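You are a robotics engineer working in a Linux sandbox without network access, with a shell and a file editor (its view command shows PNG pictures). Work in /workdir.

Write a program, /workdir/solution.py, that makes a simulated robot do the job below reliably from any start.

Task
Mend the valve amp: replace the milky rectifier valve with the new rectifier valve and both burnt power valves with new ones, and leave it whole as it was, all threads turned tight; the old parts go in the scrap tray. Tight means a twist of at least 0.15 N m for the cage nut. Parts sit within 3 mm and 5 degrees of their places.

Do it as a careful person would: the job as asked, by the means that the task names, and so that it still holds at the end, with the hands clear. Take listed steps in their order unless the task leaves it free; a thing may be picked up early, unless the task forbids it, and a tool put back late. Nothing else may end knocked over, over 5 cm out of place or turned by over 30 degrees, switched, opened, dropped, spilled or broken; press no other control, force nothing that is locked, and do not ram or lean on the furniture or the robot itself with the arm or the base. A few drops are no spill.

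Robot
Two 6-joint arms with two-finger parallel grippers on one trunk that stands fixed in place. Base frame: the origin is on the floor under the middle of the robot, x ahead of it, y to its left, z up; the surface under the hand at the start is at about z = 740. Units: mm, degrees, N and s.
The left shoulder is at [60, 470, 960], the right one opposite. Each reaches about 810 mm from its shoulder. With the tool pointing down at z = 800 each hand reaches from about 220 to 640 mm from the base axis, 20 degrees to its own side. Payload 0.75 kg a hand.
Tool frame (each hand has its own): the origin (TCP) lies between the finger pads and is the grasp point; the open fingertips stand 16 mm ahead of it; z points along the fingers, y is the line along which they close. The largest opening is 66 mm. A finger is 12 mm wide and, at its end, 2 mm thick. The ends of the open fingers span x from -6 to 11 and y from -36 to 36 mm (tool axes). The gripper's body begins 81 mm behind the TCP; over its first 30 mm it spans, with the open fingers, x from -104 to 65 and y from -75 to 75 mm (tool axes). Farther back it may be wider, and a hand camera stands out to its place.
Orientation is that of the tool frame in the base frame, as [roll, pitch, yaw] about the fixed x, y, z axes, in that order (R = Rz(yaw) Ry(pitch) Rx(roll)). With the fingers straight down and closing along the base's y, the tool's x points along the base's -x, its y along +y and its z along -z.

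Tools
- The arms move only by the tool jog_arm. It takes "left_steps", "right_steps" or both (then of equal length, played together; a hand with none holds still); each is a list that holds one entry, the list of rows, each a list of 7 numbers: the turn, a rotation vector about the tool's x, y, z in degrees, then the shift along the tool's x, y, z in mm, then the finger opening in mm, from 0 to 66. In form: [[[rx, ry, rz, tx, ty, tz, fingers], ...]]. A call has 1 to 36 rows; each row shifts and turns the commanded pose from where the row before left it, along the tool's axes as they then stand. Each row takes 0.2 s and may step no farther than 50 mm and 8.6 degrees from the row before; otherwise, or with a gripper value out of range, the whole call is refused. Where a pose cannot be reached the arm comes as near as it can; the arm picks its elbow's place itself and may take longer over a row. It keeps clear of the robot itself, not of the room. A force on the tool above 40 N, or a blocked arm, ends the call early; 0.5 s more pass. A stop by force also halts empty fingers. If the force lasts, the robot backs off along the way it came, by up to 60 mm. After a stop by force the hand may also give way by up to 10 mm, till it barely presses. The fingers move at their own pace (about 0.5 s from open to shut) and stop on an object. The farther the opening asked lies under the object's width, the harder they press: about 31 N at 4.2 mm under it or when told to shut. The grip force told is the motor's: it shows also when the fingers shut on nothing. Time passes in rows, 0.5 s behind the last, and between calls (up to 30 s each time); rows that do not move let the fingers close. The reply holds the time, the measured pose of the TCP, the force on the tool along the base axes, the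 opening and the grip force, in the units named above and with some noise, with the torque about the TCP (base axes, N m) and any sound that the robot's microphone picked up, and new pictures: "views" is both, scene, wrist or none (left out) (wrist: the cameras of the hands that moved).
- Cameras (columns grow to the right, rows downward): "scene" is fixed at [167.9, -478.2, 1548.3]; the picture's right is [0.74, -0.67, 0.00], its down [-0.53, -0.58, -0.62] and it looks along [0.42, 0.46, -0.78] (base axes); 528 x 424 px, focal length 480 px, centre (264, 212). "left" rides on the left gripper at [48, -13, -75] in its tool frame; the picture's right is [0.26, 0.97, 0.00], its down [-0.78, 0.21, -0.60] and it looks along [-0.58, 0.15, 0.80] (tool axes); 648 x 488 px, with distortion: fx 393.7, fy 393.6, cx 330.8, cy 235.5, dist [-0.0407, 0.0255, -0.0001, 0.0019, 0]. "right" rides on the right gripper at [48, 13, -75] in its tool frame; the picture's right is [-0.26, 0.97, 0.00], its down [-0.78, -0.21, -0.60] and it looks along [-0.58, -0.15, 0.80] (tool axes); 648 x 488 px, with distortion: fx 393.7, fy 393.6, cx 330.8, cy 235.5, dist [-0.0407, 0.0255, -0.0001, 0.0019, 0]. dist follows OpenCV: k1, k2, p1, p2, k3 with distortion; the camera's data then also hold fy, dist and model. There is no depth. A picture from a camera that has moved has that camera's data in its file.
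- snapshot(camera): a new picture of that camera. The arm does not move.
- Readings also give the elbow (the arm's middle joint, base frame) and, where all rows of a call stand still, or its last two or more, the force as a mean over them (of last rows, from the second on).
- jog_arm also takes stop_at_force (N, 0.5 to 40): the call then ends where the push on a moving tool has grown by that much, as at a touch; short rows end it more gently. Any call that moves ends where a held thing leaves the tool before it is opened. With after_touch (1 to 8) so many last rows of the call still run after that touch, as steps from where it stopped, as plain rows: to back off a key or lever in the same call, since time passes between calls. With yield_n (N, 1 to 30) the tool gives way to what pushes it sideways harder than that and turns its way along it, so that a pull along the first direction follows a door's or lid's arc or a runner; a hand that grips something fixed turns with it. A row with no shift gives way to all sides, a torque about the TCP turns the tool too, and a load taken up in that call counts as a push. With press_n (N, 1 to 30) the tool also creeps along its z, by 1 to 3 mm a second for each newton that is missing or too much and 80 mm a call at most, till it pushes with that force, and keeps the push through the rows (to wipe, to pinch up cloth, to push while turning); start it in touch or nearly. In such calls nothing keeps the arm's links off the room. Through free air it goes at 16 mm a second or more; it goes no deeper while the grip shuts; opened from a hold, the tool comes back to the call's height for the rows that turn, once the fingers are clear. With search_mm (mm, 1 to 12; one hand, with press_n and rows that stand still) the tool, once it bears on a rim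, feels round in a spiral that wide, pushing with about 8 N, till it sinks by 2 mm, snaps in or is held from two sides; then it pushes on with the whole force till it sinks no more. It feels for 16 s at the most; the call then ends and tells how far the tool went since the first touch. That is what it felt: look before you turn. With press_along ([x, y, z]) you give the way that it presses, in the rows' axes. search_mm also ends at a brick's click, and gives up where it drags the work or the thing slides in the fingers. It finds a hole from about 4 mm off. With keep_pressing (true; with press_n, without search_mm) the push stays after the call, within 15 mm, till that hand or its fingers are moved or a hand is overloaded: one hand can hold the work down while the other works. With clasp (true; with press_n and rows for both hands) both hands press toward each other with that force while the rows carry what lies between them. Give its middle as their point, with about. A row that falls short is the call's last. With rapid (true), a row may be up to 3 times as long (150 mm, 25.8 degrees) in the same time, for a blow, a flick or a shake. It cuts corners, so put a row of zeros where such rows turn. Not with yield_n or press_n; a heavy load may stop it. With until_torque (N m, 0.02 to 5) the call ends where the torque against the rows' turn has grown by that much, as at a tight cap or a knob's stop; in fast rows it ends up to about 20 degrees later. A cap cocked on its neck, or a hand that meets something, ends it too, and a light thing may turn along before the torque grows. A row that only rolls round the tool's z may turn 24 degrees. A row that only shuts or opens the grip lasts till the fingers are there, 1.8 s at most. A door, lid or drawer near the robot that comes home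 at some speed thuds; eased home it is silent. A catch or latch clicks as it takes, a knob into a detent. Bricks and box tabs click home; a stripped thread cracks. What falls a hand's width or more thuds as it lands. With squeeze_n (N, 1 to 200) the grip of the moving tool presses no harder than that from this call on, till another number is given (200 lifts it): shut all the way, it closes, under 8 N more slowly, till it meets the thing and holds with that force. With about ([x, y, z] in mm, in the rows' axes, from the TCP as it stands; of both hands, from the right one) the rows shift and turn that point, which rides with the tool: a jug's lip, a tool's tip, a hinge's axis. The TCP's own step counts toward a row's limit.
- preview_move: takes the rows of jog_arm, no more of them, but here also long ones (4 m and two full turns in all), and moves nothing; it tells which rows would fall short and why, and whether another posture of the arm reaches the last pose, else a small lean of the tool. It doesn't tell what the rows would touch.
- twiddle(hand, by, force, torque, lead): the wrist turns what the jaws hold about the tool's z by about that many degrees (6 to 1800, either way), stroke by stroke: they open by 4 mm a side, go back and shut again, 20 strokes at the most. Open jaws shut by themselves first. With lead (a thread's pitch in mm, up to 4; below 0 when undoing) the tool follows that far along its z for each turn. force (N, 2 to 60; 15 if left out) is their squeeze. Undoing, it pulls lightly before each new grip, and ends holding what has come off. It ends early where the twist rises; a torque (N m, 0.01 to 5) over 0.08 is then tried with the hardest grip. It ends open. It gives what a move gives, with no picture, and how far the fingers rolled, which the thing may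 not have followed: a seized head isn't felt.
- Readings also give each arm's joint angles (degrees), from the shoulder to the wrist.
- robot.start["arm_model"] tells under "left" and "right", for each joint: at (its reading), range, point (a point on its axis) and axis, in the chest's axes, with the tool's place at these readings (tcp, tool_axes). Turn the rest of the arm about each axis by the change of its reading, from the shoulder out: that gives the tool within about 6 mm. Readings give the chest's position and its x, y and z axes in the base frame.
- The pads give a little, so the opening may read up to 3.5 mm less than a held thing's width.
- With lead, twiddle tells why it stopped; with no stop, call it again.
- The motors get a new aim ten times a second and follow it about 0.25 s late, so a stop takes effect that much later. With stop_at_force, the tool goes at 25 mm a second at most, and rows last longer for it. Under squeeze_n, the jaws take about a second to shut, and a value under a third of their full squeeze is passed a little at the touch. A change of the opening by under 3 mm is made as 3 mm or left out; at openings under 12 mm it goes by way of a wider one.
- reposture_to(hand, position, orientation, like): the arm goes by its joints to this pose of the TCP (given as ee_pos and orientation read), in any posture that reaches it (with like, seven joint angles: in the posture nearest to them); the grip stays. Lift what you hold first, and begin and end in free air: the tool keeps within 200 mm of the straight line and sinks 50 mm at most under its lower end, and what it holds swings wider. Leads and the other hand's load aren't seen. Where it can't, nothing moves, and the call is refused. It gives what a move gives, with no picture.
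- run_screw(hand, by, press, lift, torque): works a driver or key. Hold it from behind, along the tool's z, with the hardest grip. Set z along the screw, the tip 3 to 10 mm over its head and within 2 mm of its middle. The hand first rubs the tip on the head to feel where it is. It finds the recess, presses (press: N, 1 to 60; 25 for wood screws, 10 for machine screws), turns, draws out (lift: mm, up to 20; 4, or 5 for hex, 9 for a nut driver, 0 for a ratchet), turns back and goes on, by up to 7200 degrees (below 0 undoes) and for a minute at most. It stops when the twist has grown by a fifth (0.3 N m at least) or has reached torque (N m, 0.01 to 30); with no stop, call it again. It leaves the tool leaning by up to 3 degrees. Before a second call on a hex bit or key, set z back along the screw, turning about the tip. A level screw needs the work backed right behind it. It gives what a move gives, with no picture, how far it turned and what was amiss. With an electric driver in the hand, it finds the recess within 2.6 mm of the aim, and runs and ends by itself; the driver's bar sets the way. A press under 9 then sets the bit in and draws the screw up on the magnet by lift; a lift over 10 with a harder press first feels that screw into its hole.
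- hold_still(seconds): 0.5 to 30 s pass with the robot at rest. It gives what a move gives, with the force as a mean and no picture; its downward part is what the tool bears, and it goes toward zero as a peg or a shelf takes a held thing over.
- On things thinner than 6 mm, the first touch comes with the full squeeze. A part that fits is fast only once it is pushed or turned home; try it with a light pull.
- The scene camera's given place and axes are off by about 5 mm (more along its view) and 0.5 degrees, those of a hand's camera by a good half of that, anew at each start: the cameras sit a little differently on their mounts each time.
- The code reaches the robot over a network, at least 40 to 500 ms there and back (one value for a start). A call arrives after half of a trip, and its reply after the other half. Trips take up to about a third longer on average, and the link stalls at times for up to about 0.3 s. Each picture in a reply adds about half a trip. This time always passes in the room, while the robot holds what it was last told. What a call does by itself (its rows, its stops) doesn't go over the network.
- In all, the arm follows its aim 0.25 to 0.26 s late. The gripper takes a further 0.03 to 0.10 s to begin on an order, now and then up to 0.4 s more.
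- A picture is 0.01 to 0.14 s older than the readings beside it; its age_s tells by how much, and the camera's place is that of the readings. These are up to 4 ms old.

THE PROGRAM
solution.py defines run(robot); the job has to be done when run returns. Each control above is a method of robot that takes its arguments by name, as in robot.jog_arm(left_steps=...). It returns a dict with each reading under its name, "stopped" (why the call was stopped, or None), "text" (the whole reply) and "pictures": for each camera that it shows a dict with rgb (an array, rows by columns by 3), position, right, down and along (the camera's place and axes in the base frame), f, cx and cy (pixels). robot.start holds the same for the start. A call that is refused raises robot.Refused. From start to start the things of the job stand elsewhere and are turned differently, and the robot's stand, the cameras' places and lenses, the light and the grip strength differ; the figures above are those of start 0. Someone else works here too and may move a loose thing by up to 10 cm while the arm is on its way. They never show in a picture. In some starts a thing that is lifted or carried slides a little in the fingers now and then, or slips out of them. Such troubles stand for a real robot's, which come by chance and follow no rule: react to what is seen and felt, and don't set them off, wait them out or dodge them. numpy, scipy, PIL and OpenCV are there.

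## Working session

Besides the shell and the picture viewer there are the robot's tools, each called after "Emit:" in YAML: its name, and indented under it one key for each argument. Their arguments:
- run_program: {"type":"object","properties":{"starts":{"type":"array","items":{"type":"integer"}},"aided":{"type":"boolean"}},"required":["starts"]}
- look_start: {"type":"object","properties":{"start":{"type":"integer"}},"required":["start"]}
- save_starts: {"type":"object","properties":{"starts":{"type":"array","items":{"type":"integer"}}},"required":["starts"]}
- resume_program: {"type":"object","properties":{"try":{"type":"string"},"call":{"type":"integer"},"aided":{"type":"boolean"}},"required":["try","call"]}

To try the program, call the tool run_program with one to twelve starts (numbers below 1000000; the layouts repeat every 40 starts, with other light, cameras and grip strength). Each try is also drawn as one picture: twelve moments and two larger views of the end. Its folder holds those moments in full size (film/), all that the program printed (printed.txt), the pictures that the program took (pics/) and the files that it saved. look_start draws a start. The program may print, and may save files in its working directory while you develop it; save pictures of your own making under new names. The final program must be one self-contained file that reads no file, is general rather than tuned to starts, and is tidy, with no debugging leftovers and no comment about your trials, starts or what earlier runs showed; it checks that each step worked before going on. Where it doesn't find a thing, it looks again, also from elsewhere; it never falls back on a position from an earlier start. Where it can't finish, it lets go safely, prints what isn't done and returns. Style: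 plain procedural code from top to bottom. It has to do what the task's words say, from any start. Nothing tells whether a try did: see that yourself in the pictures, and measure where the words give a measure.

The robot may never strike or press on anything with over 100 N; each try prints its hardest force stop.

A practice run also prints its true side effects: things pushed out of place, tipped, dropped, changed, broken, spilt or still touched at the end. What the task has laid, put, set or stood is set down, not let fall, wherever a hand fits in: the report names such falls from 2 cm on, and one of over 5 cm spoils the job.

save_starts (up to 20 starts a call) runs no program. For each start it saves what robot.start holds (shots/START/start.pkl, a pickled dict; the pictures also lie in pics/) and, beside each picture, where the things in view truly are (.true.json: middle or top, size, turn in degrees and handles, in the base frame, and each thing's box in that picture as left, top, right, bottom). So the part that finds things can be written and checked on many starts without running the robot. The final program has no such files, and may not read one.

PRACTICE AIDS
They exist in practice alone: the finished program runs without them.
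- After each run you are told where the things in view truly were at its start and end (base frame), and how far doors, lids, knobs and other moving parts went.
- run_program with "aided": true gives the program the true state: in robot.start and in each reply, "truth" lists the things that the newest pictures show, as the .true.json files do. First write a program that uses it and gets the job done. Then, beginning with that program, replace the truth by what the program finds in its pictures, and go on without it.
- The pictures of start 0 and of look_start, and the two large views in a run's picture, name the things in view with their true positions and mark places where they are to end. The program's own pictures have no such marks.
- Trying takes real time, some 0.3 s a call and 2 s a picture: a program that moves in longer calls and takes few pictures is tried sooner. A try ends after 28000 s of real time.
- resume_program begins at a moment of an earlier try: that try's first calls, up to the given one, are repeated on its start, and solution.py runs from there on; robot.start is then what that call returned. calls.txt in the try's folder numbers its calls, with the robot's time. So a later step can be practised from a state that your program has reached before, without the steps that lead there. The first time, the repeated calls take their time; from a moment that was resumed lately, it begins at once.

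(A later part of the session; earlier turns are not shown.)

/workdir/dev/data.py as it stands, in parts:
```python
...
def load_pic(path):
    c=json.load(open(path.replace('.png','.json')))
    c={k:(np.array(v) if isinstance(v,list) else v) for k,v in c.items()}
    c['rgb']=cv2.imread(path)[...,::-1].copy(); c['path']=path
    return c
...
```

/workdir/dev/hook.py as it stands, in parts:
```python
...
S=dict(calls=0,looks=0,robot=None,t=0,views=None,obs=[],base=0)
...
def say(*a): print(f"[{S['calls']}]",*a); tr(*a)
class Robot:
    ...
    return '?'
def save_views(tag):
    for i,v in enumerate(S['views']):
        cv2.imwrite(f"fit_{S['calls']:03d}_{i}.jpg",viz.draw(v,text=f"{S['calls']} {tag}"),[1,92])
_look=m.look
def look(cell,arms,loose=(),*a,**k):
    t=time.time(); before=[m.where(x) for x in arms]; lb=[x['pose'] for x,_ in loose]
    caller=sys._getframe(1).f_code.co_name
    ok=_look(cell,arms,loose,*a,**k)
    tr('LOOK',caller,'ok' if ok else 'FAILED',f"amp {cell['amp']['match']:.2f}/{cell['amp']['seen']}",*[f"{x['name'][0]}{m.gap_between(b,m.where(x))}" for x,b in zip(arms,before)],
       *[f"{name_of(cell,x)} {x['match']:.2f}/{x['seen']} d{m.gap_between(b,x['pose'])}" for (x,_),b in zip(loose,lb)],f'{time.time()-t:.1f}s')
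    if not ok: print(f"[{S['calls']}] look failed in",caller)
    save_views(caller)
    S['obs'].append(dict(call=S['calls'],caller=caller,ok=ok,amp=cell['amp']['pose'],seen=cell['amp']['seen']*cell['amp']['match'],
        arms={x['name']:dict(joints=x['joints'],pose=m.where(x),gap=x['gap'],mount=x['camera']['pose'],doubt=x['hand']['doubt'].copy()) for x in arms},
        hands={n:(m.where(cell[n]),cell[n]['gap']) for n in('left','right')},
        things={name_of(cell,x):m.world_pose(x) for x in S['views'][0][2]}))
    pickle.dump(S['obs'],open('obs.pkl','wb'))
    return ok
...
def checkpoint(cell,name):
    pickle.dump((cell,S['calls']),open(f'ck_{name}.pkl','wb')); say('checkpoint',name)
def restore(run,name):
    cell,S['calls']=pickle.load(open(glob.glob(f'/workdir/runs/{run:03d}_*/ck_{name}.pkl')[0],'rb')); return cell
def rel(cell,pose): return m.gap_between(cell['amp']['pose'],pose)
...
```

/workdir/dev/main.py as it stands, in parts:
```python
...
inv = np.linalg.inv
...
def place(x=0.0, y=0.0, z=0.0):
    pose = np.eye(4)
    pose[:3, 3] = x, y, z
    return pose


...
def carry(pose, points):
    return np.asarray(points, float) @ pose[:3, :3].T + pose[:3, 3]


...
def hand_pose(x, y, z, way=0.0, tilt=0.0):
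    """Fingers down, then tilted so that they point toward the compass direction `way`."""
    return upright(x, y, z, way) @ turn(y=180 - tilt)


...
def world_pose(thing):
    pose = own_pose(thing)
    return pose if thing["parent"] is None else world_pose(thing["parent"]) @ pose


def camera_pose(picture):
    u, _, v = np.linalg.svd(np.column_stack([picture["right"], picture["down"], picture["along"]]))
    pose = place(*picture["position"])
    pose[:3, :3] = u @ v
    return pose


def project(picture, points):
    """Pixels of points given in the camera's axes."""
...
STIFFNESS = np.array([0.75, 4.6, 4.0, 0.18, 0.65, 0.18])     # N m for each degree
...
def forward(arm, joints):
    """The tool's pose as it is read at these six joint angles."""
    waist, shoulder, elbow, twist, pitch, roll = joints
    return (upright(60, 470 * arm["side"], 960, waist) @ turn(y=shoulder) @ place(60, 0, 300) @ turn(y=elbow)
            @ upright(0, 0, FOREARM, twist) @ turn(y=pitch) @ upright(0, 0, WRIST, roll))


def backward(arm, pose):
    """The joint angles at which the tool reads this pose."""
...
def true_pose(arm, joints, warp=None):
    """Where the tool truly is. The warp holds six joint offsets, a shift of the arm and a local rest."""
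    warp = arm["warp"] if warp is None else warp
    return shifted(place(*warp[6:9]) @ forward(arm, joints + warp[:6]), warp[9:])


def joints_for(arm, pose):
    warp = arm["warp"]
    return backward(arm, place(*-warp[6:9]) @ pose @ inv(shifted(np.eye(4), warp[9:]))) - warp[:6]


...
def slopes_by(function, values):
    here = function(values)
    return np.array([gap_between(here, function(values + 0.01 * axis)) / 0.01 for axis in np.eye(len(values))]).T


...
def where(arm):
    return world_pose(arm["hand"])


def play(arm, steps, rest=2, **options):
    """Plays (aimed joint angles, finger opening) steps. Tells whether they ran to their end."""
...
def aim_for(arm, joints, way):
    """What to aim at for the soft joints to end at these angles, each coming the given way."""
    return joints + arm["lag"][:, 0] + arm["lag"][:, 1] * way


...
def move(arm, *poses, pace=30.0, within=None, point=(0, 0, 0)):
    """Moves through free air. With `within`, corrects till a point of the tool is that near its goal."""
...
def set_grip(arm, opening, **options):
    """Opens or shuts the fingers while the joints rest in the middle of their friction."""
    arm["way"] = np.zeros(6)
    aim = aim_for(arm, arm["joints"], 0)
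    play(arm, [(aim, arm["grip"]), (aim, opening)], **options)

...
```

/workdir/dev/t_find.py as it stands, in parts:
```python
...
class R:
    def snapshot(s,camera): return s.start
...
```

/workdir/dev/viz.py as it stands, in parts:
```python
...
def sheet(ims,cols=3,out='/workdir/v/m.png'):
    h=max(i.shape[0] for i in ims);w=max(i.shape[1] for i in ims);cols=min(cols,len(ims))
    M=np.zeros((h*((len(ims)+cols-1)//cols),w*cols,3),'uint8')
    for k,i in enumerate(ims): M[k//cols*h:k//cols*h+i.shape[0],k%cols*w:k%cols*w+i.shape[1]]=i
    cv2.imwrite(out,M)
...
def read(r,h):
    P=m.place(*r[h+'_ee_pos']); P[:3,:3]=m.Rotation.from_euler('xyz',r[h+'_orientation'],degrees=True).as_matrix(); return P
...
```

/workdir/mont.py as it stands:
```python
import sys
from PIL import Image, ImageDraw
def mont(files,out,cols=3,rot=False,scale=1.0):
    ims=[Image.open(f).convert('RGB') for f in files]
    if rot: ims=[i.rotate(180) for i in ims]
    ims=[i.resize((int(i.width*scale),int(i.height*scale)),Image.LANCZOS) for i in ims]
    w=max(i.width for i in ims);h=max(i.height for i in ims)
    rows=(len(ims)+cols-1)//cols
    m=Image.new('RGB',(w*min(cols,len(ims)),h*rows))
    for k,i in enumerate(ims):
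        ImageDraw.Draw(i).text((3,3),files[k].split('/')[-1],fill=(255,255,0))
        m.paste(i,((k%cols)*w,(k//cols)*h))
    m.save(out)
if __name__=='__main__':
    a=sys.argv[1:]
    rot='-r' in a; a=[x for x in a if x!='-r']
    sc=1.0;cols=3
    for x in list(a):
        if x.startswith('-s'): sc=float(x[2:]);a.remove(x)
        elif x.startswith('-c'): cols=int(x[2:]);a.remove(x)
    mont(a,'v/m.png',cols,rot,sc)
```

```bash
cd /workdir; cat runs/012_start0/trace.txt | cut -c1-200 | head -16; ls runs/012_start0/pics | head -20; python3 mont.py -c3 runs/012_start0/fit_030_0.jpg; cp v/m.png v/a.png;  python3 mont.py -r -c2 $(ls runs/012_start0/pics/*_left.png | sed -n '1p;$p'); python3 -c "
import cv2,numpy as np
a=cv2.imread('v/a.png')[:,:648];b=cv2.imread('v/m.png');cv2.imwrite('v/m.png',np.hstack([a,b]))"
```

```text
[29 53s] jog_arm r 5  [ 499.8 -176.9  839. ] F [ 5.2  2.4 -1.5] T [-0.04, 0.07, 0.04] gap 36.0 0.0  
[30 53s] LOOK run FAILED amp 0.55/77 r[-0.3  1.4 -0.5  0.  -0.1 -0. ] 1.3s
[31 56s] jog_arm r 4  [ 500.  -177.6  823.9] F [-1.7 -0.9  0.8] T [-0.07, 0.05, 0.01] gap 36.0 0.0  
[32 57s] jog_arm r 3  [ 504.4 -176.8  825.3] F [-3.9 -2.   0.9] T [-0.02, 0.01, 0.02] gap 36.0 0.0  
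[33 59s] jog_arm r 3  [ 503.2 -175.   825.4] F [-0.4 -0.3  0.9] T [0.05, -0.07, -0.05] gap 36.0 0.1  
[34 60s] jog_arm r 3  [ 502.9 -176.7  824.9] F [-3.6 -1.8  0.6] T [0.04, -0.07, -0.05] gap 36.0 0.0  
[34 60s] checkpoint tilted
[35 62s] jog_arm r 4  [ 502.8 -176.9  825. ] F [-1.4 -0.2 -0. ] T [0.02, -0.05, -0.03] gap 32.9 0.0  
[36 66s] jog_arm r 12  [ 502.8 -177.8  824.8] F [ 2.3  0.2 -0.3] T [-0.19, 0.51, -0.05] gap 22.0 31.6  
[38 68s] jog_arm r 3  [ 503.  -177.1  825.1] F [ 0.2 -0.   0. ] T [-0.01, -0.02, -0.01] gap 33.2 0.0  
[39 68s] [   0.4 -125.1   78.6] [([501.0, -174.0, 806.0], -39.0)]
[40 72s] jog_arm r 11  [ 502.9 -178.2  825.2] F [-0.6 -0.4  0.1] T [-0.17, 0.34, -0.05] gap 22.0 30.9  
[42 75s] jog_arm r 3  [ 502.8 -177.5  825.4] F [-0.9 -0.5 -0.6] T [-0.03, -0.06, 0.0] gap 33.2 0.0  
[43 75s] [   0.2 -125.5   78.9] [([501.0, -174.0, 806.0], 6.0)]
[44 85s] jog_arm r 32  [ 503.3 -177.1  825.4] F [ 1.1  0.  -0.2] T [-0.01, 0.09, -0.01] gap 32.9 0.1  
[45 85s] [   0.7 -125.1   79. ] [([501.0, -174.0, 807.0], 139.0)]
037_right.json
037_right.png
039_right.json
039_right.png
048_left.json
048_left.png
051_left.json
051_left.png
053_left.json
053_left.png
056_left.json
056_left.png
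059_left.json
059_left.png
062_left.json
062_left.png
065_left.json
065_left.png
068_left.json
068_left.png
```

View /workdir/v/m.png

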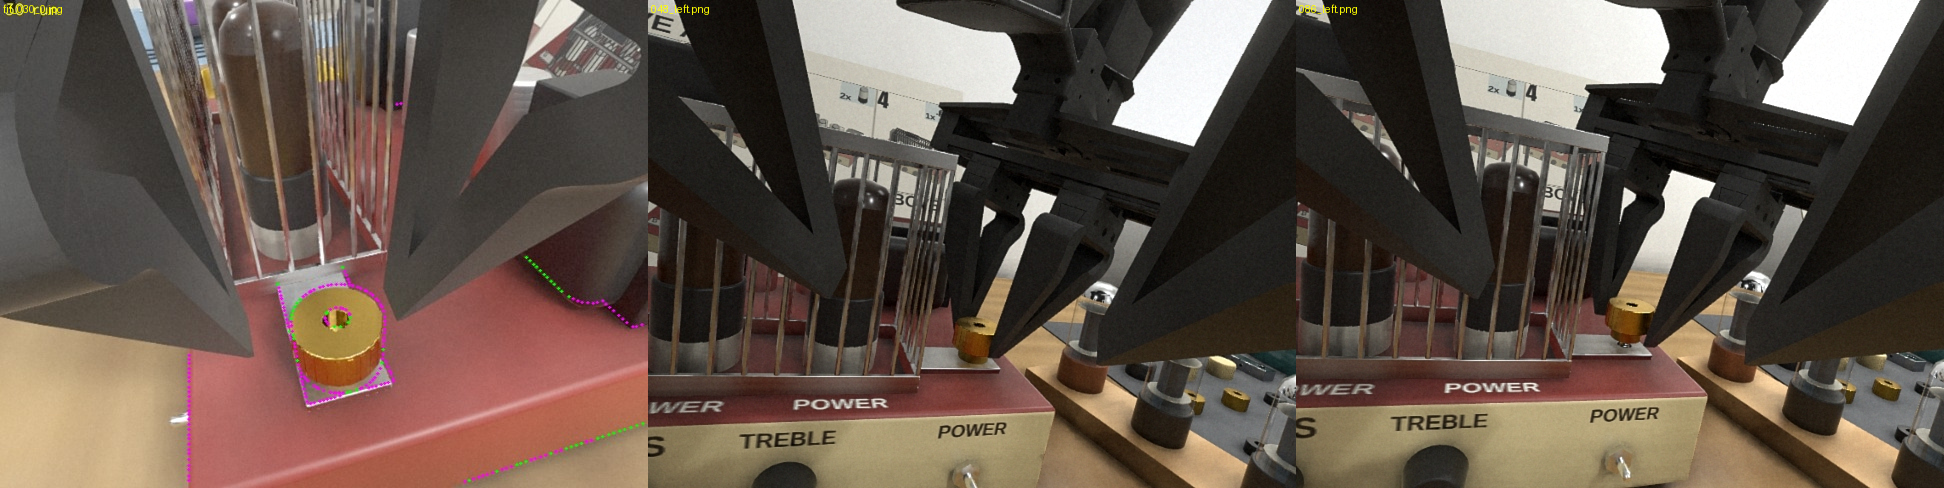

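```bash
cd /workdir; python3 - <<'E'
p='dev/hook.py';s=open(p).read()
s=s.replace("    ok=_look(cell,arms,loose,*a,**k)\n","    S['pending']=caller; S['raw']=''\n    ok=_look(cell,arms,loose,*a,**k)\n").replace("    save_views(caller)\n","")
s=s.replace("_look=m.look\n","""_matches=m.matches
def matches(*a,**k):
    if S.get('pending') or sys._getframe(1).f_code.co_name=='find_amp': save_views(S.get('pending') or 'find_amp')
    return _matches(*a,**k)
m.matches=matches
_look=m.look
""")
s=s.replace("def save_views(tag):\n","def save_views(tag):\n    key=(S['calls'],tuple(np.round(m.world_pose(t)[:3,3],2).tobytes() for t in S['views'][0][2]))\n    if key==S.get('saved'): return\n    S['saved']=key\n")
s=s.replace("    if not ok: print(","    S['pending']=None\n    if not ok: print(")
open(p,'w').write(s)
E
cat > solution.py <<'E'
import sys; sys.path.insert(0,'/workdir/dev')
import hook; from hook import say,checkpoint,rel,truth
from main import *
def run(robot):
    robot=hook.Robot(robot)
    cell=hook.restore(12,'tilted'); hook.S['calls']=63; A=cell['amp']['pose']; R=cell['right']; L=cell['left']
    e=np.eye(6)[5]
    aim=aim_for(R,R['joints'],0); R['aim']=forward(R,aim-30*e); R['grip']=33; q0=R['joints']; P=where(R)
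    for i in range(16):
        st=[]
        for k in range(2):
            st+=[(aim+30*e,33),(aim+30*e,33),(aim+30*e,0),(aim-30*e,0),(aim-30*e,0),(aim-30*e,33)]
        st+=[(aim+30*e,33),(aim+30*e,33),(aim+30*e,0),(aim,0)]
        play(R,st); z0=where(R)[2,3]
        q=joints_for(R,place(z=16)@P); play(R,[(aim_for(R,q,np.sign(q-q0)*(abs(q-q0)>.1)),0)],rest=3)
        rise=where(R)[2,3]-z0; F=R['force']
        robot.snapshot(camera='left')
        say(rel(cell,where(R))[:3],'rise',round(rise,1),F,[(t['centre'],t['yaw']) for t in hook.S['truth'] if t['name']=='cage nut'])
        if rise>7: break
        play(R,[(aim,0),(aim-30*e,0),(aim-30*e,0),(aim-30*e,33)])
    checkpoint(cell,'off')
E
```

```text
(no output)
```

Emit:
resume_program:
  try: "012_start0"
  call: 63
  aided: true

```text
start 0: the program ran to its end; ended at 257 s after 23 calls; force stops 0; side effects: va nut is still touched; picture: runs/013_start0/film.png
truly, at the start (base frame, mm): valve cage middle [501.0, -50.0, 854.0], turned -90.0 degrees; new rectifier valve middle [547.0, -287.0, 789.0], turned -77.0 degrees; new power valve middle [484.0, -302.0, 785.0], turned -77.0 degrees; new power valve middle [422.0, -316.0, 785.0], turned -77.0 degrees; cage nut middle [501.0, -174.0, 806.0], turned -90.0 degrees; milky rectifier valve middle [501.0, 7.0, 841.0], turned -90.0 degrees; burnt power valve middle [501.0, -50.0, 837.0], turned -90.0 degrees; burnt power valve middle [501.0, -107.0, 837.0], turned -90.0 degrees; scrap tray top [537.0, 230.0, 744.0], turned -90.0 degrees; valve holder middle [484.0, -302.0, 748.0], turned -77.0 degrees; valve amplifier middle [540.0, -50.0, 800.0], turned -90.0 degrees
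truly, at the end (base frame, mm): valve cage middle [499.0, -50.0, 854.0], turned -91.0 degrees; new rectifier valve middle [547.0, -287.0, 789.0], turned -77.0 degrees; new power valve middle [484.0, -302.0, 785.0], turned -77.0 degrees; new power valve middle [422.0, -316.0, 785.0], turned -77.0 degrees; cage nut middle [500.0, -175.0, 822.0], turned -23.0 degrees; milky rectifier valve middle [500.0, 7.0, 841.0], turned -91.0 degrees; burnt power valve middle [499.0, -50.0, 837.0], turned -91.0 degrees; burnt power valve middle [498.0, -107.0, 837.0], turned -91.0 degrees; scrap tray top [537.0, 230.0, 744.0], turned -90.0 degrees; valve amplifier middle [538.0, -50.0, 800.0], turned -91.0 degrees; valve holder middle [484.0, -302.0, 748.0], turned -77.0 degrees; thumb nut middle [527.0, -385.0, 748.0], turned -90.0 degrees; tailpiece spacer middle [472.0, -385.0, 746.0], turned -90.0 degrees; tone knob middle [582.0, -385.0, 750.0], turned -90.0 degrees; thumb nut middle [527.0, -440.0, 748.0], turned -90.0 degrees; thumbwheel middle [472.0, -440.0, 746.0], turned -90.0 degrees
[66] [  -1.8 -124.5   80.9] rise 0.5 [  8.9   7.9 -17. ] [([499.0, -174.0, 810.0], 23.0)]
[70] [  -3.5 -123.6   81.9] rise 1.3 [  3.7   7.7 -23.3] [([497.0, -174.0, 811.0], 158.0)]
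[74] [  -3.8 -122.    81.5] rise 1.7 [  5.3   8.  -21.5] [([497.0, -174.0, 811.0], -67.0)]
[78] [  -3.5 -122.    81.9] rise 1.4 [  4.3   7.8 -21.8] [([497.0, -174.0, 811.0], 68.0)]
[82] [  -3.4 -122.4   82.2] rise 1.4 [  4.8   8.4 -21.5] [([497.0, -174.0, 812.0], -157.0)]
[86] [  -0.  -123.3   90.1] rise 9.5 [-0.6  0.9 -3.2] [([500.0, -175.0, 822.0], -23.0)]
[86] checkpoint off
```

```bash
cd /workdir
python3 - <<'E'
p='dev/hook.py';s=open(p).read()
s+='''
_play=m.play
S['plays']=[]
def play(arm,steps,*a,**k):
    ok=_play(arm,steps,*a,**k)
    S['plays'].append(dict(call=S['calls'],name=arm['name'],aim=m.backward(arm,arm['aim']),joints=arm['joints'],force=arm['force'],torque=arm['torque'],way=arm['way'].copy(),lag=arm['lag'].copy(),warp=arm['warp'].copy(),ok=ok,caller=sys._getframe(1).f_code.co_name))
    pickle.dump(S['plays'],open('plays.pkl','wb'))
    return ok
m.play=play
'''
open(p,'w').write(s)
E
cd dev; cat > scan.py <<'E'
from main import *
from data import load_pic
np.set_printoptions(precision=0,suppress=True,linewidth=200)
L=dict(side=1,warp=np.zeros(15));R=dict(side=-1,warp=np.zeros(15))
for tilt,way in ((48,-70),(48,-80),(45,-60),(52,-75)):
    print(tilt,way,*[joints_for(L,hand_pose(501,y,z,way,tilt)) for y in (7,-107) for z in (858,930)])
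for way in (180,-90,90,0,150,-150):
    print('tray',way,*[joints_for(L,hand_pose(537,y,z,way,-42)) for y in (190,270) for z in (765,880)])
print('cage',*[joints_for(R,hand_pose(x,-50,z,90,40)) for x in (501,290) for z in (861,915,1025)])
print('ins',*[joints_for(R,hand_pose(501,y,z,90,32)) for y in (7,-107) for z in (858,930)])
print('pick',*[joints_for(R,hand_pose(x,y,805,w,32)) for x,y in ((350,-250),(620,-320)) for w in (65,115)])
ims=[]
for i in (2,10,25,33):
    p=load_pic(f'../shots/{i}/pics/000_scene.png')
    X,Y=np.meshgrid(np.arange(850,100,-1.5),np.arange(500,-560,-1.5),indexing='ij')
    im=cv2.remap(p['rgb'][...,::-1],project(p,carry(inv(camera_pose(p)),np.dstack([X,Y,X*0+740]))).astype('float32'),None,1).copy()
    for x in range(200,850,100): cv2.line(im,(0,int((850-x)/1.5)),(800,int((850-x)/1.5)),(0,255,0),1);cv2.putText(im,str(x),(0,int((850-x)/1.5)),0,.4,(0,0,255))
    for y in range(-500,500,100): cv2.line(im,(int((500-y)/1.5),0),(int((500-y)/1.5),600),(0,255,0),1);cv2.putText(im,str(y),(int((500-y)/1.5),10),0,.4,(0,0,255))
    ims.append(im)
import viz;viz.sheet(ims,2)
E
python3 scan.py
```

```text
48 -70 [-40.  42.  77. -55.  27.  73.] [-40.  36.  74. -43.  34.  59.] [-48.  61.  40. -28.  36.  38.] [-48.  58.  33. -23.  46.  31.]
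48 -80 [-37.  45.  72. -56.  38.  81.] [-37.  39.  68. -47.  44.  69.] [-46.  67.  29. -34.  47.  49.] [-46.  69.  11. -28.  60.  39.]
45 -60 [-43.  41.  79. -37.  21.  47.] [-43.  35.  75. -26.  29.  35.] [-51.  61.  40. -11.  35.  16.] [-51.  58.  31.  -9.  46.  13.]
52 -75 [-38.  43.  78. -67.  31.  89.] [-38.  37.  75. -54.  36.  74.] [-47.  61.  42. -41.  35.  53.] [-47.  57.  37. -33.  43.  44.]
tray 180 [-39.  42.  97.  78.  26.  73.] [-39.  28.  96.  52.  32. 101.] [-30.  37. 109. 101.  20.  55.] [-30.  21. 108.  58.  23. 101.]
tray -90 [-41.  83.  11.  33. 113.  55.] [-41.  72.  11.  36. 121.  61.] [-35.  68.  42.  33.  96.  51.] [-35.  57.  41.  35. 106.  58.]
tray 90 [-17.  50.  80. -55.  51. -70.] [-17.  37.  79. -48.  60. -83.] [ -8.  48.  85. -54.  55. -62.] [ -8.  34.  85. -48.  64. -75.]
tray 0 [-25.  83.  11. -20. 124. -30.] [-25.  73.  11. -22. 133. -34.] [-18.  83.  11. -15. 126. -22.] [-18.  73.  11. -17. 135. -26.]
tray 150 [-31.  40. 103. 176.   5.   4.] [-31.  24. 102.   2.  11. 178.] [ -20.   36.  112. -145.   11.  -27.] [ -20.   19.  111.  -39.   10. -134.]
tray -150 [-44.  50.  79.  55.  52.  70.] [-44.  38.  78.  48.  60.  83.] [-36.  43.  95.  64.  43.  64.] [-36.  29.  94.  52.  51.  81.]
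cage [ 33.  44.  69.  44.  51. -80.] [ 33.  40.  65.  40.  57. -74.] [ 33.  37.  50.  34.  72. -61.] [ 52.  19. 115.  64.  26. -92.] [ 52.  13. 112.  49.  32. -76.] [ 52.   4. 101.  33.  47. -55.]
ins [ 40.  55.  45.  28.  61. -60.] [ 40.  53.  35.  25.  72. -54.] [ 30.  40.  75.  35.  53. -78.] [ 30.  35.  70.  31.  62. -71.]
pick [  27.   14.  137.   82.   19. -115.] [  20.   23.  119.   44.   50. -127.] [  6.  46.  74.  37.  49. -81.] [   5.   77.   11.   31.  102. -106.]
```

View /workdir/v/m.png

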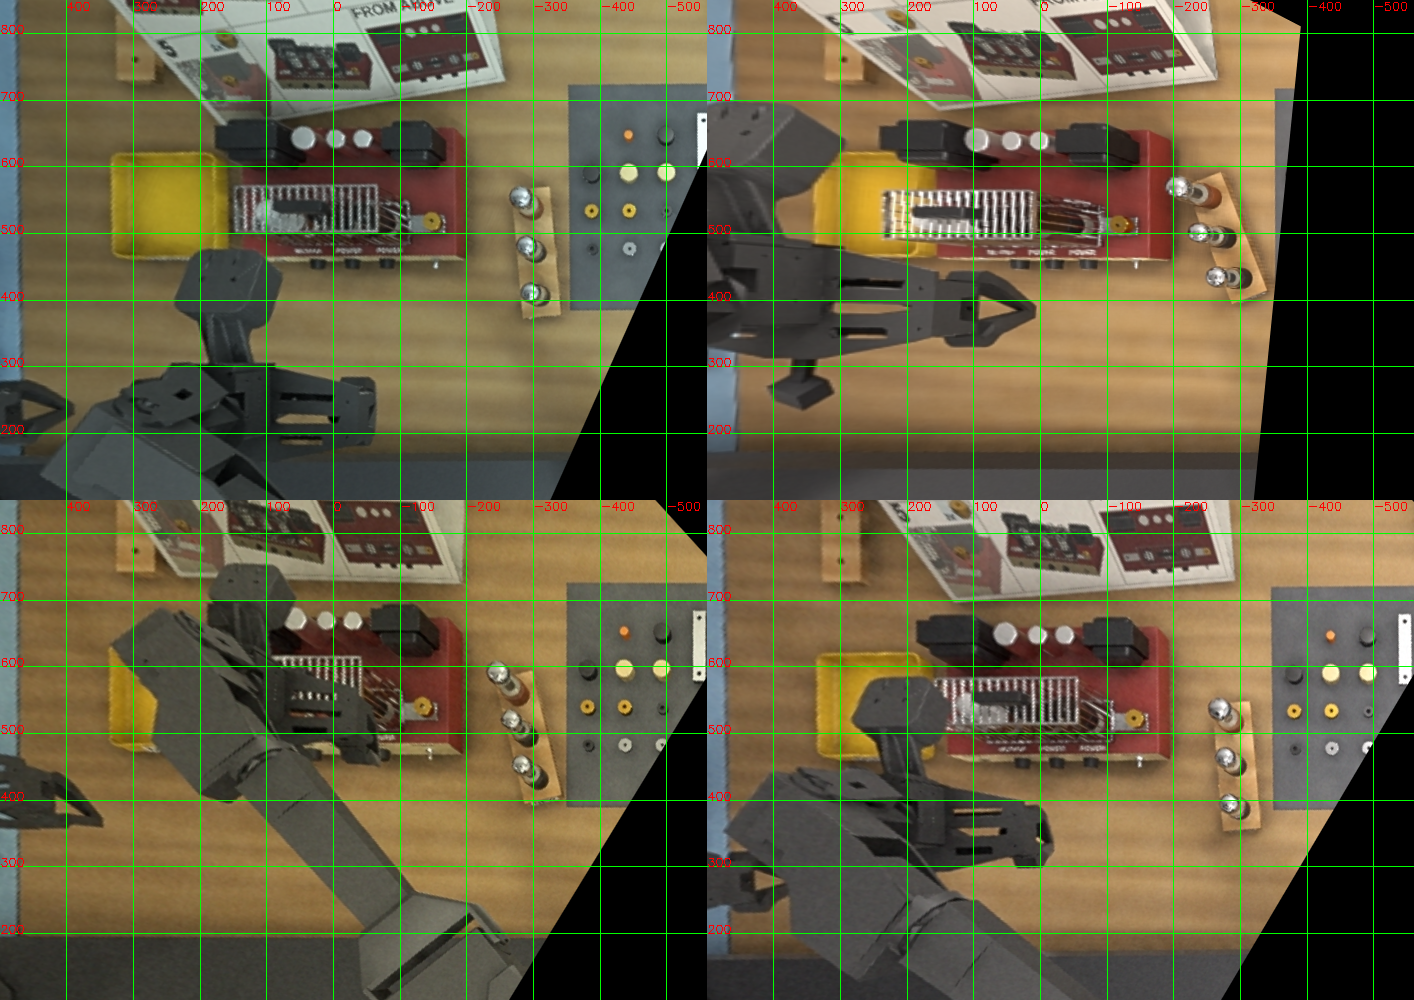

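```bash
cd /workdir; cat > solution.py <<'E'
import sys; sys.path.insert(0,'/workdir/dev')
import hook; from hook import say,checkpoint,rel,truth
from main import *
def run(robot):
    robot=hook.Robot(robot)
    cell=hook.restore(10,'survey'); A=cell['amp']['pose']; R=cell['right']; L=cell['left']
    set_grip(L,0)
    for way,tilt in ((-45,30),(-90,35)):
        P=hand_pose(380,150,757,way,tilt)
        move(L,place(z=60)@P); move(L,P,pace=10,within=2)
        q=L['joints']
        J=slopes_by(lambda j: true_pose(L,j)@place(4,0,16),q); Rm=where(L)[:3,:3]; J=Rm@J[:3]/1000*57.3
        for F in ((0,0,-4),(0,0,-8),(0,0,-12),(0,0,-16),(0,0,-20),(4,0,-20),(-4,0,-20),(0,4,-20),(0,-4,-20),(0,0,-25),(0,0,-16),(0,0,-10),(0,0,-5)):
            d=J.T@np.array(F)/STIFFNESS
            if F[2]==-12: q=L['joints']
            play(L,[(aim_for(L,q,np.sign(d))+d,0)],rest=4)
            say(F,L['force'],L['torque'].round(2).tolist(),(backward(L,L['aim'])-L['joints']).round(2).tolist(),where(L)[:3,3])
        move(L,place(z=60)@P)
E
```

```text
(no output)
```

Emit:
resume_program:
  try: "010_start0"
  call: 6
  aided: true

```text
start 0: the program crashed; ended at 14 s after 1 calls; force stops 0; side effects: none; picture: runs/014_start0/film.png
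truly, at the start (base frame, mm): valve cage middle [501.0, -50.0, 854.0], turned -90.0 degrees; new rectifier valve middle [547.0, -287.0, 789.0], turned -77.0 degrees; new power valve middle [484.0, -302.0, 785.0], turned -77.0 degrees; new power valve middle [422.0, -316.0, 785.0], turned -77.0 degrees; cage nut middle [501.0, -174.0, 806.0], turned -90.0 degrees; milky rectifier valve middle [501.0, 7.0, 841.0], turned -90.0 degrees; burnt power valve middle [501.0, -50.0, 837.0], turned -90.0 degrees; burnt power valve middle [501.0, -107.0, 837.0], turned -90.0 degrees; scrap tray top [537.0, 230.0, 744.0], turned -90.0 degrees; valve holder middle [484.0, -302.0, 748.0], turned -77.0 degrees; valve amplifier middle [540.0, -50.0, 800.0], turned -90.0 degrees
truly, at the end (base frame, mm): valve cage middle [501.0, -50.0, 854.0], turned -90.0 degrees; new rectifier valve middle [547.0, -287.0, 789.0], turned -77.0 degrees; new power valve middle [484.0, -302.0, 785.0], turned -77.0 degrees; new power valve middle [422.0, -316.0, 785.0], turned -77.0 degrees; cage nut middle [501.0, -174.0, 806.0], turned -90.0 degrees; milky rectifier valve middle [501.0, 7.0, 841.0], turned -90.0 degrees; burnt power valve middle [501.0, -50.0, 837.0], turned -90.0 degrees; burnt power valve middle [501.0, -107.0, 837.0], turned -90.0 degrees; scrap tray top [537.0, 230.0, 744.0], turned -90.0 degrees; valve amplifier middle [540.0, -50.0, 800.0], turned -90.0 degrees; valve holder middle [484.0, -302.0, 748.0], turned -77.0 degrees; scrap tray middle [537.0, 230.0, 755.0], turned -90.0 degrees
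Traceback (most recent call last):
  File "solution.py", line 10, in run
    move(L,place(z=60)@P); move(L,P,pace=10,within=2)
    ~~~~^^^^^^^^^^^^^^^^^
  File "/workdir/dev/main.py", line 603, in move
    raise Trouble(f"the {arm['name']} arm can't reach its place")
main.Trouble: the left arm can't reach its place
```

```bash
cd /workdir; sed -i 's/((-45,30),(-90,35))/((-45,8),(-100,30))/; s/hand_pose(380,150,757/hand_pose(340,100,757/' solution.py
```

```text
(no output)
```

Emit:
resume_program:
  try: "010_start0"
  call: 6
  aided: true

```text
start 0: the program ran to its end; ended at 81 s after 34 calls; force stops 0; side effects: none; picture: runs/015_start0/film.png
truly, at the start (base frame, mm): valve cage middle [501.0, -50.0, 854.0], turned -90.0 degrees; new rectifier valve middle [547.0, -287.0, 789.0], turned -77.0 degrees; new power valve middle [484.0, -302.0, 785.0], turned -77.0 degrees; new power valve middle [422.0, -316.0, 785.0], turned -77.0 degrees; cage nut middle [501.0, -174.0, 806.0], turned -90.0 degrees; milky rectifier valve middle [501.0, 7.0, 841.0], turned -90.0 degrees; burnt power valve middle [501.0, -50.0, 837.0], turned -90.0 degrees; burnt power valve middle [501.0, -107.0, 837.0], turned -90.0 degrees; scrap tray top [537.0, 230.0, 744.0], turned -90.0 degrees; valve holder middle [484.0, -302.0, 748.0], turned -77.0 degrees; valve amplifier middle [540.0, -50.0, 800.0], turned -90.0 degrees
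truly, at the end (base frame, mm): valve cage middle [501.0, -50.0, 854.0], turned -90.0 degrees; new rectifier valve middle [547.0, -287.0, 789.0], turned -77.0 degrees; new power valve middle [484.0, -302.0, 785.0], turned -77.0 degrees; new power valve middle [422.0, -316.0, 785.0], turned -77.0 degrees; cage nut middle [501.0, -174.0, 806.0], turned -90.0 degrees; milky rectifier valve middle [501.0, 7.0, 841.0], turned -90.0 degrees; burnt power valve middle [501.0, -50.0, 837.0], turned -90.0 degrees; burnt power valve middle [501.0, -107.0, 837.0], turned -90.0 degrees; scrap tray top [537.0, 230.0, 744.0], turned -90.0 degrees; scrap tray middle [537.0, 230.0, 755.0], turned -90.0 degrees; valve amplifier middle [540.0, -50.0, 800.0], turned -90.0 degrees; valve holder middle [484.0, -302.0, 748.0], turned -77.0 degrees; power plug middle [310.0, 515.0, 746.0], turned 80.0 degrees; power lead middle [409.0, 535.0, 743.0]
6 752.8]
[14] (0, 0, -20) [ 8.8 -9.8 18.8] [0.08, 0.03, 0.02] [-0.2, 2.57, 1.41, 0.2, 1.17, -0.42] [339.4 102.6 752.7]
[15] (4, 0, -20) [ -7.  -12.9  18.1] [-0.07, 0.34, 0.22] [2.05, 2.53, 1.02, 2.33, 0.44, -0.05] [339.6 103.4 752.8]
[16] (-4, 0, -20) [18.8 -3.9 19.2] [-0.1, -0.27, -0.1] [-2.07, 2.7, 1.62, -1.61, 1.46, -0.3] [336.7 102.9 752.4]
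[17] (0, 4, -20) [  1.5 -17.8  18.5] [-0.3, 0.13, 0.18] [1.72, 2.95, 1.39, 1.8, 1.44, 0.13] [335.9 105.7 752.7]
[18] (0, -4, -20) [ 6.5 10.9 29.5] [0.53, 0.09, -0.16] [-1.58, 2.55, 0.8, -1.53, -0.91, -0.4] [336.6 105.2 752.4]
[19] (0, 0, -25) [ 5.5 -5.3 23.6] [0.02, 0.09, 0.06] [-0.09, 3.25, 1.39, 0.12, 0.59, -0.14] [336.1 105.6 752.5]
[20] (0, 0, -16) [ 3.5 -3.1 19.9] [0.17, 0.15, 0.01] [-0.05, 2.37, 0.78, 0.03, 0.34, 0.08] [336.3 105.7 752.5]
[21] (0, 0, -10) [ 0.7  0.2 14.1] [0.02, 0.07, 0.0] [0.05, 1.77, 0.47, -0.23, 0.01, 0.46] [336.3 105.6 752.6]
[22] (0, 0, -5) [-0.8  2.  10.2] [0.13, 0.12, 0.05] [0.02, 1.28, 0.14, -0.06, -0.15, -0.04] [336.3 105.6 752.7]
[27] (0, 0, -4) [-0.1 -0.2  3.7] [-0.02, 0.05, -0.04] [0.19, 0.76, 0.15, 0.65, -0.2, -0.1] [337.3 103.5 752.5]
[28] (0, 0, -8) [ 0.3 -1.7 12.2] [-0.07, 0.15, 0.0] [0.33, 1.19, 0.44, 1.2, -0.21, 0.12] [337.2 103.5 752.5]
[29] (0, 0, -12) [ 1.3 -8.9 14.8] [-0.27, 0.12, 0.07] [0.53, 1.94, 1.23, 2.14, -0.54, -0.32] [336.8 103.4 752.6]
[30] (0, 0, -16) [  2.  -10.1  20.3] [-0.19, 0.27, -0.01] [0.83, 2.46, 1.37, 2.56, -0.18, -0.24] [336.5 103.2 752.4]
[31] (0, 0, -20) [  3.8 -13.8  22.1] [-0.29, 0.25, 0.06] [1.02, 2.93, 1.63, 3.02, -0.12, -0.26] [336.3 103.1 752.4]
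[32] (4, 0, -20) [-10.7 -14.4  21. ] [-0.3, 0.33, 0.1] [2.99, 2.86, 1.22, 2.74, -1.36, 0.01] [336.5 103.8 752.4]
[33] (-4, 0, -20) [ 15.5 -10.7  21. ] [-0.27, -0.24, 0.13] [-1.02, 3.12, 2.13, 2.05, 1.33, -0.51] [335.7 102.8 752.7]
[34] (0, 4, -20) [ -0.4 -21.9  23.4] [-0.44, 0.17, 0.08] [2.66, 3.28, 1.9, 3.5, -0.24, -0.11] [335.4 104.4 752.7]
[35] (0, -4, -20) [ 4.7  4.  22.1] [0.14, 0.03, -0.13] [-0.69, 2.91, 1.23, 0.53, -0.13, -0.41] [335.8 103.9 752.6]
[36] (0, 0, -25) [  2.9 -16.1  27.9] [-0.36, 0.23, 0.12] [1.21, 3.64, 1.88, 2.84, -0.32, -0.03] [335.4 104.4 752.6]
[37] (0, 0, -16) [ 0.7 -9.2 16.8] [-0.24, -0.05, -0.06] [1.01, 2.71, 1.25, 1.22, -0.08, -0.28] [335.7 104.4 752.7]
[38] (0, 0, -10) [-0.4 -3.4 14.3] [-0.03, 0.02, -0.08] [0.68, 1.99, 0.85, 0.76, -0.17, -0.35] [336.1 104.6 752.7]
[39] (0, 0, -5) [-2.2 -0.2 10.2] [0.06, -0.02, 0.01] [0.24, 1.31, 0.37, 1.4, -0.35, -1.02] [336.3 104.7 752.4]
```

```bash
cd /workdir/dev; cat > stiff.py <<'E'
from main import *
import pickle,sys,glob
np.set_printoptions(precision=2,suppress=True,linewidth=200)
P=sum([pickle.load(open(glob.glob(f'../runs/{int(n):03d}_*/plays.pkl')[0],'rb')) for n in sys.argv[1:]],[])
X=[];Y=[]
for p in P:
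    arm=dict(side=1 if p['name']=='left' else -1)
    J=slopes_by(lambda j: forward(arm,j),p['joints']);Rm=forward(arm,p['joints'])[:3,:3]
    Jw=np.vstack([Rm@J[:3]/1000*57.3,Rm@J[3:]])
    X.append(p['aim']-p['joints']);Y.append(-Jw.T@np.r_[p['force'],p['torque']])
    print(p['call'],X[-1],Y[-1])
X=np.array(X);Y=np.array(Y)
for j in range(6):
    c=np.polyfit(Y[:,j],X[:,j],1);print(j,'K',1/c[0],'off',c[1],'res',np.std(np.polyval(c,Y[:,j])-X[:,j]))
E
python3 stiff.py 15
```

```text
7 [-0.09  0.23 -0.24  0.26  0.2   0.02] [-0.01  0.02 -0.27  0.02 -0.16  0.02]
8 [ 0.02  0.57 -0.32  0.15 -0.14 -0.05] [-0.1  -0.29 -1.29 -0.02 -0.77 -0.01]
9 [ 0.03  0.54  0.31  0.34  0.03 -0.33] [ 0.07  0.62  0.45 -0.03  0.07 -0.02]
10 [-0.14  0.6   0.32  0.2   0.29 -0.17] [-0.08  0.62  0.54 -0.04  0.22 -0.  ]
11 [-0.13  0.98  0.53  0.16  0.4  -0.19] [-0.36  4.02  3.47 -0.2   1.04  0.03]
12 [-0.1   1.76  0.97 -0.05  0.77 -0.02] [-0.66  6.26  5.47 -0.31  1.78  0.04]
13 [-0.1   2.18  1.17 -0.12  0.95 -0.01] [-0.78  8.69  7.72 -0.4   2.52  0.05]
14 [-0.2   2.57  1.41  0.2   1.17 -0.42] [-0.64 11.37  9.83 -0.47  3.04  0.01]
15 [ 2.05  2.53  1.02  2.33  0.44 -0.05] [5.98 9.68 6.98 1.65 1.99 0.26]
16 [-2.07  2.7   1.62 -1.61  1.46 -0.3 ] [-5.91 12.02 10.56 -1.98  3.33 -0.11]
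17 [1.72 2.95 1.39 1.8  1.44 0.13] [ 4.12 11.91 10.97  1.04  3.91  0.23]
18 [-1.58  2.55  0.8  -1.53 -0.91 -0.4 ] [-5.26 12.13  4.39 -1.82 -0.88 -0.22]
19 [-0.09  3.25  1.39  0.12  0.59 -0.14] [-0.66 12.39  8.63 -0.36  2.05  0.06]
20 [-0.05  2.37  0.78  0.03  0.34  0.08] [-0.47  9.91  6.38 -0.32  1.21 -0.  ]
21 [ 0.05  1.77  0.47 -0.23  0.01  0.46] [-0.3   6.54  3.42 -0.18  0.39  0.  ]
22 [ 0.02  1.28  0.14 -0.06 -0.15 -0.04] [-0.27  4.14  1.4  -0.07 -0.3   0.04]
23 [-0.07 -1.19 -0.65  0.27  0.18 -0.3 ] [-0.03 -0.98 -0.74  0.02 -0.14  0.  ]
24 [ 0.02  0.69 -0.3   0.28 -0.27 -0.27] [ 0.32 -0.03 -0.97 -0.1  -0.45  0.02]
25 [ 0.13  0.68 -0.24  0.07 -0.05  0.1 ] [ 0.18  0.41 -0.66 -0.07 -0.48  0.  ]
26 [ 0.23  0.67  0.28  0.44  0.04 -0.39] [-0.06  0.69  0.53  0.07  0.11 -0.01]
27 [ 0.19  0.76  0.15  0.65 -0.2  -0.1 ] [ 0.13  1.67  0.87  0.18 -0.12 -0.01]
28 [ 0.33  1.19  0.44  1.2  -0.21  0.12] [ 0.36  5.72  3.31  0.76 -0.18  0.06]
29 [ 0.53  1.94  1.23  2.14 -0.54 -0.32] [1.84 8.3  6.54 1.6  0.26 0.1 ]
30 [ 0.83  2.46  1.37  2.56 -0.18 -0.24] [ 2.   10.91  8.24  1.86  0.29  0.09]
31 [ 1.02  2.93  1.63  3.02 -0.12 -0.26] [ 2.26 12.67 10.41  2.3   0.84  0.14]
32 [ 2.99  2.86  1.22  2.74 -1.36  0.01] [ 7.72 10.04  6.01  2.5  -2.05  0.21]
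33 [-1.02  3.12  2.13  2.05  1.33 -0.51] [-3.   13.75 13.    1.68  3.65  0.  ]
34 [ 2.66  3.28  1.9   3.5  -0.24 -0.11] [ 5.95 13.99 12.08  3.11  0.47  0.12]
35 [-0.69  2.91  1.23  0.53 -0.13 -0.41] [-2.66  9.95  5.15  0.35  0.69 -0.1 ]
36 [ 1.21  3.64  1.88  2.84 -0.32 -0.03] [ 3.12 15.53 12.27  2.77  0.93  0.18]
37 [ 1.01  2.71  1.25  1.22 -0.08 -0.28] [ 2.27  9.27  7.07  1.48  0.39 -0.09]
38 [ 0.68  1.99  0.85  0.76 -0.17 -0.35] [ 1.14  6.9   4.18  0.84 -0.13 -0.07]
39 [ 0.24  1.31  0.37  1.4  -0.35 -1.02] [ 0.86  4.25  1.69  0.44 -0.52  0.  ]
40 [ 0.01 -1.49 -0.14  0.42  0.16 -0.4 ] [ 0.01 -1.08 -0.81 -0.16 -0.02 -0.01]
0 K 2.734362676666823 off 0.1001434097335067 res 0.14150884255769774
1 K 4.362912015592151 off 0.1792294507836416 res 0.4021676090128825
2 K 6.252827373215179 off -0.009730273964587935 res 0.18187775110589557
3 K 0.9809757527047281 off 0.34150876836832084 res 0.2544832443246617
4 K 2.422978694560917 off -0.150865958622444 res 0.24977674597402716
5 K 1.0750075606864882 off -0.2094210275364523 res 0.23479563846113896
```

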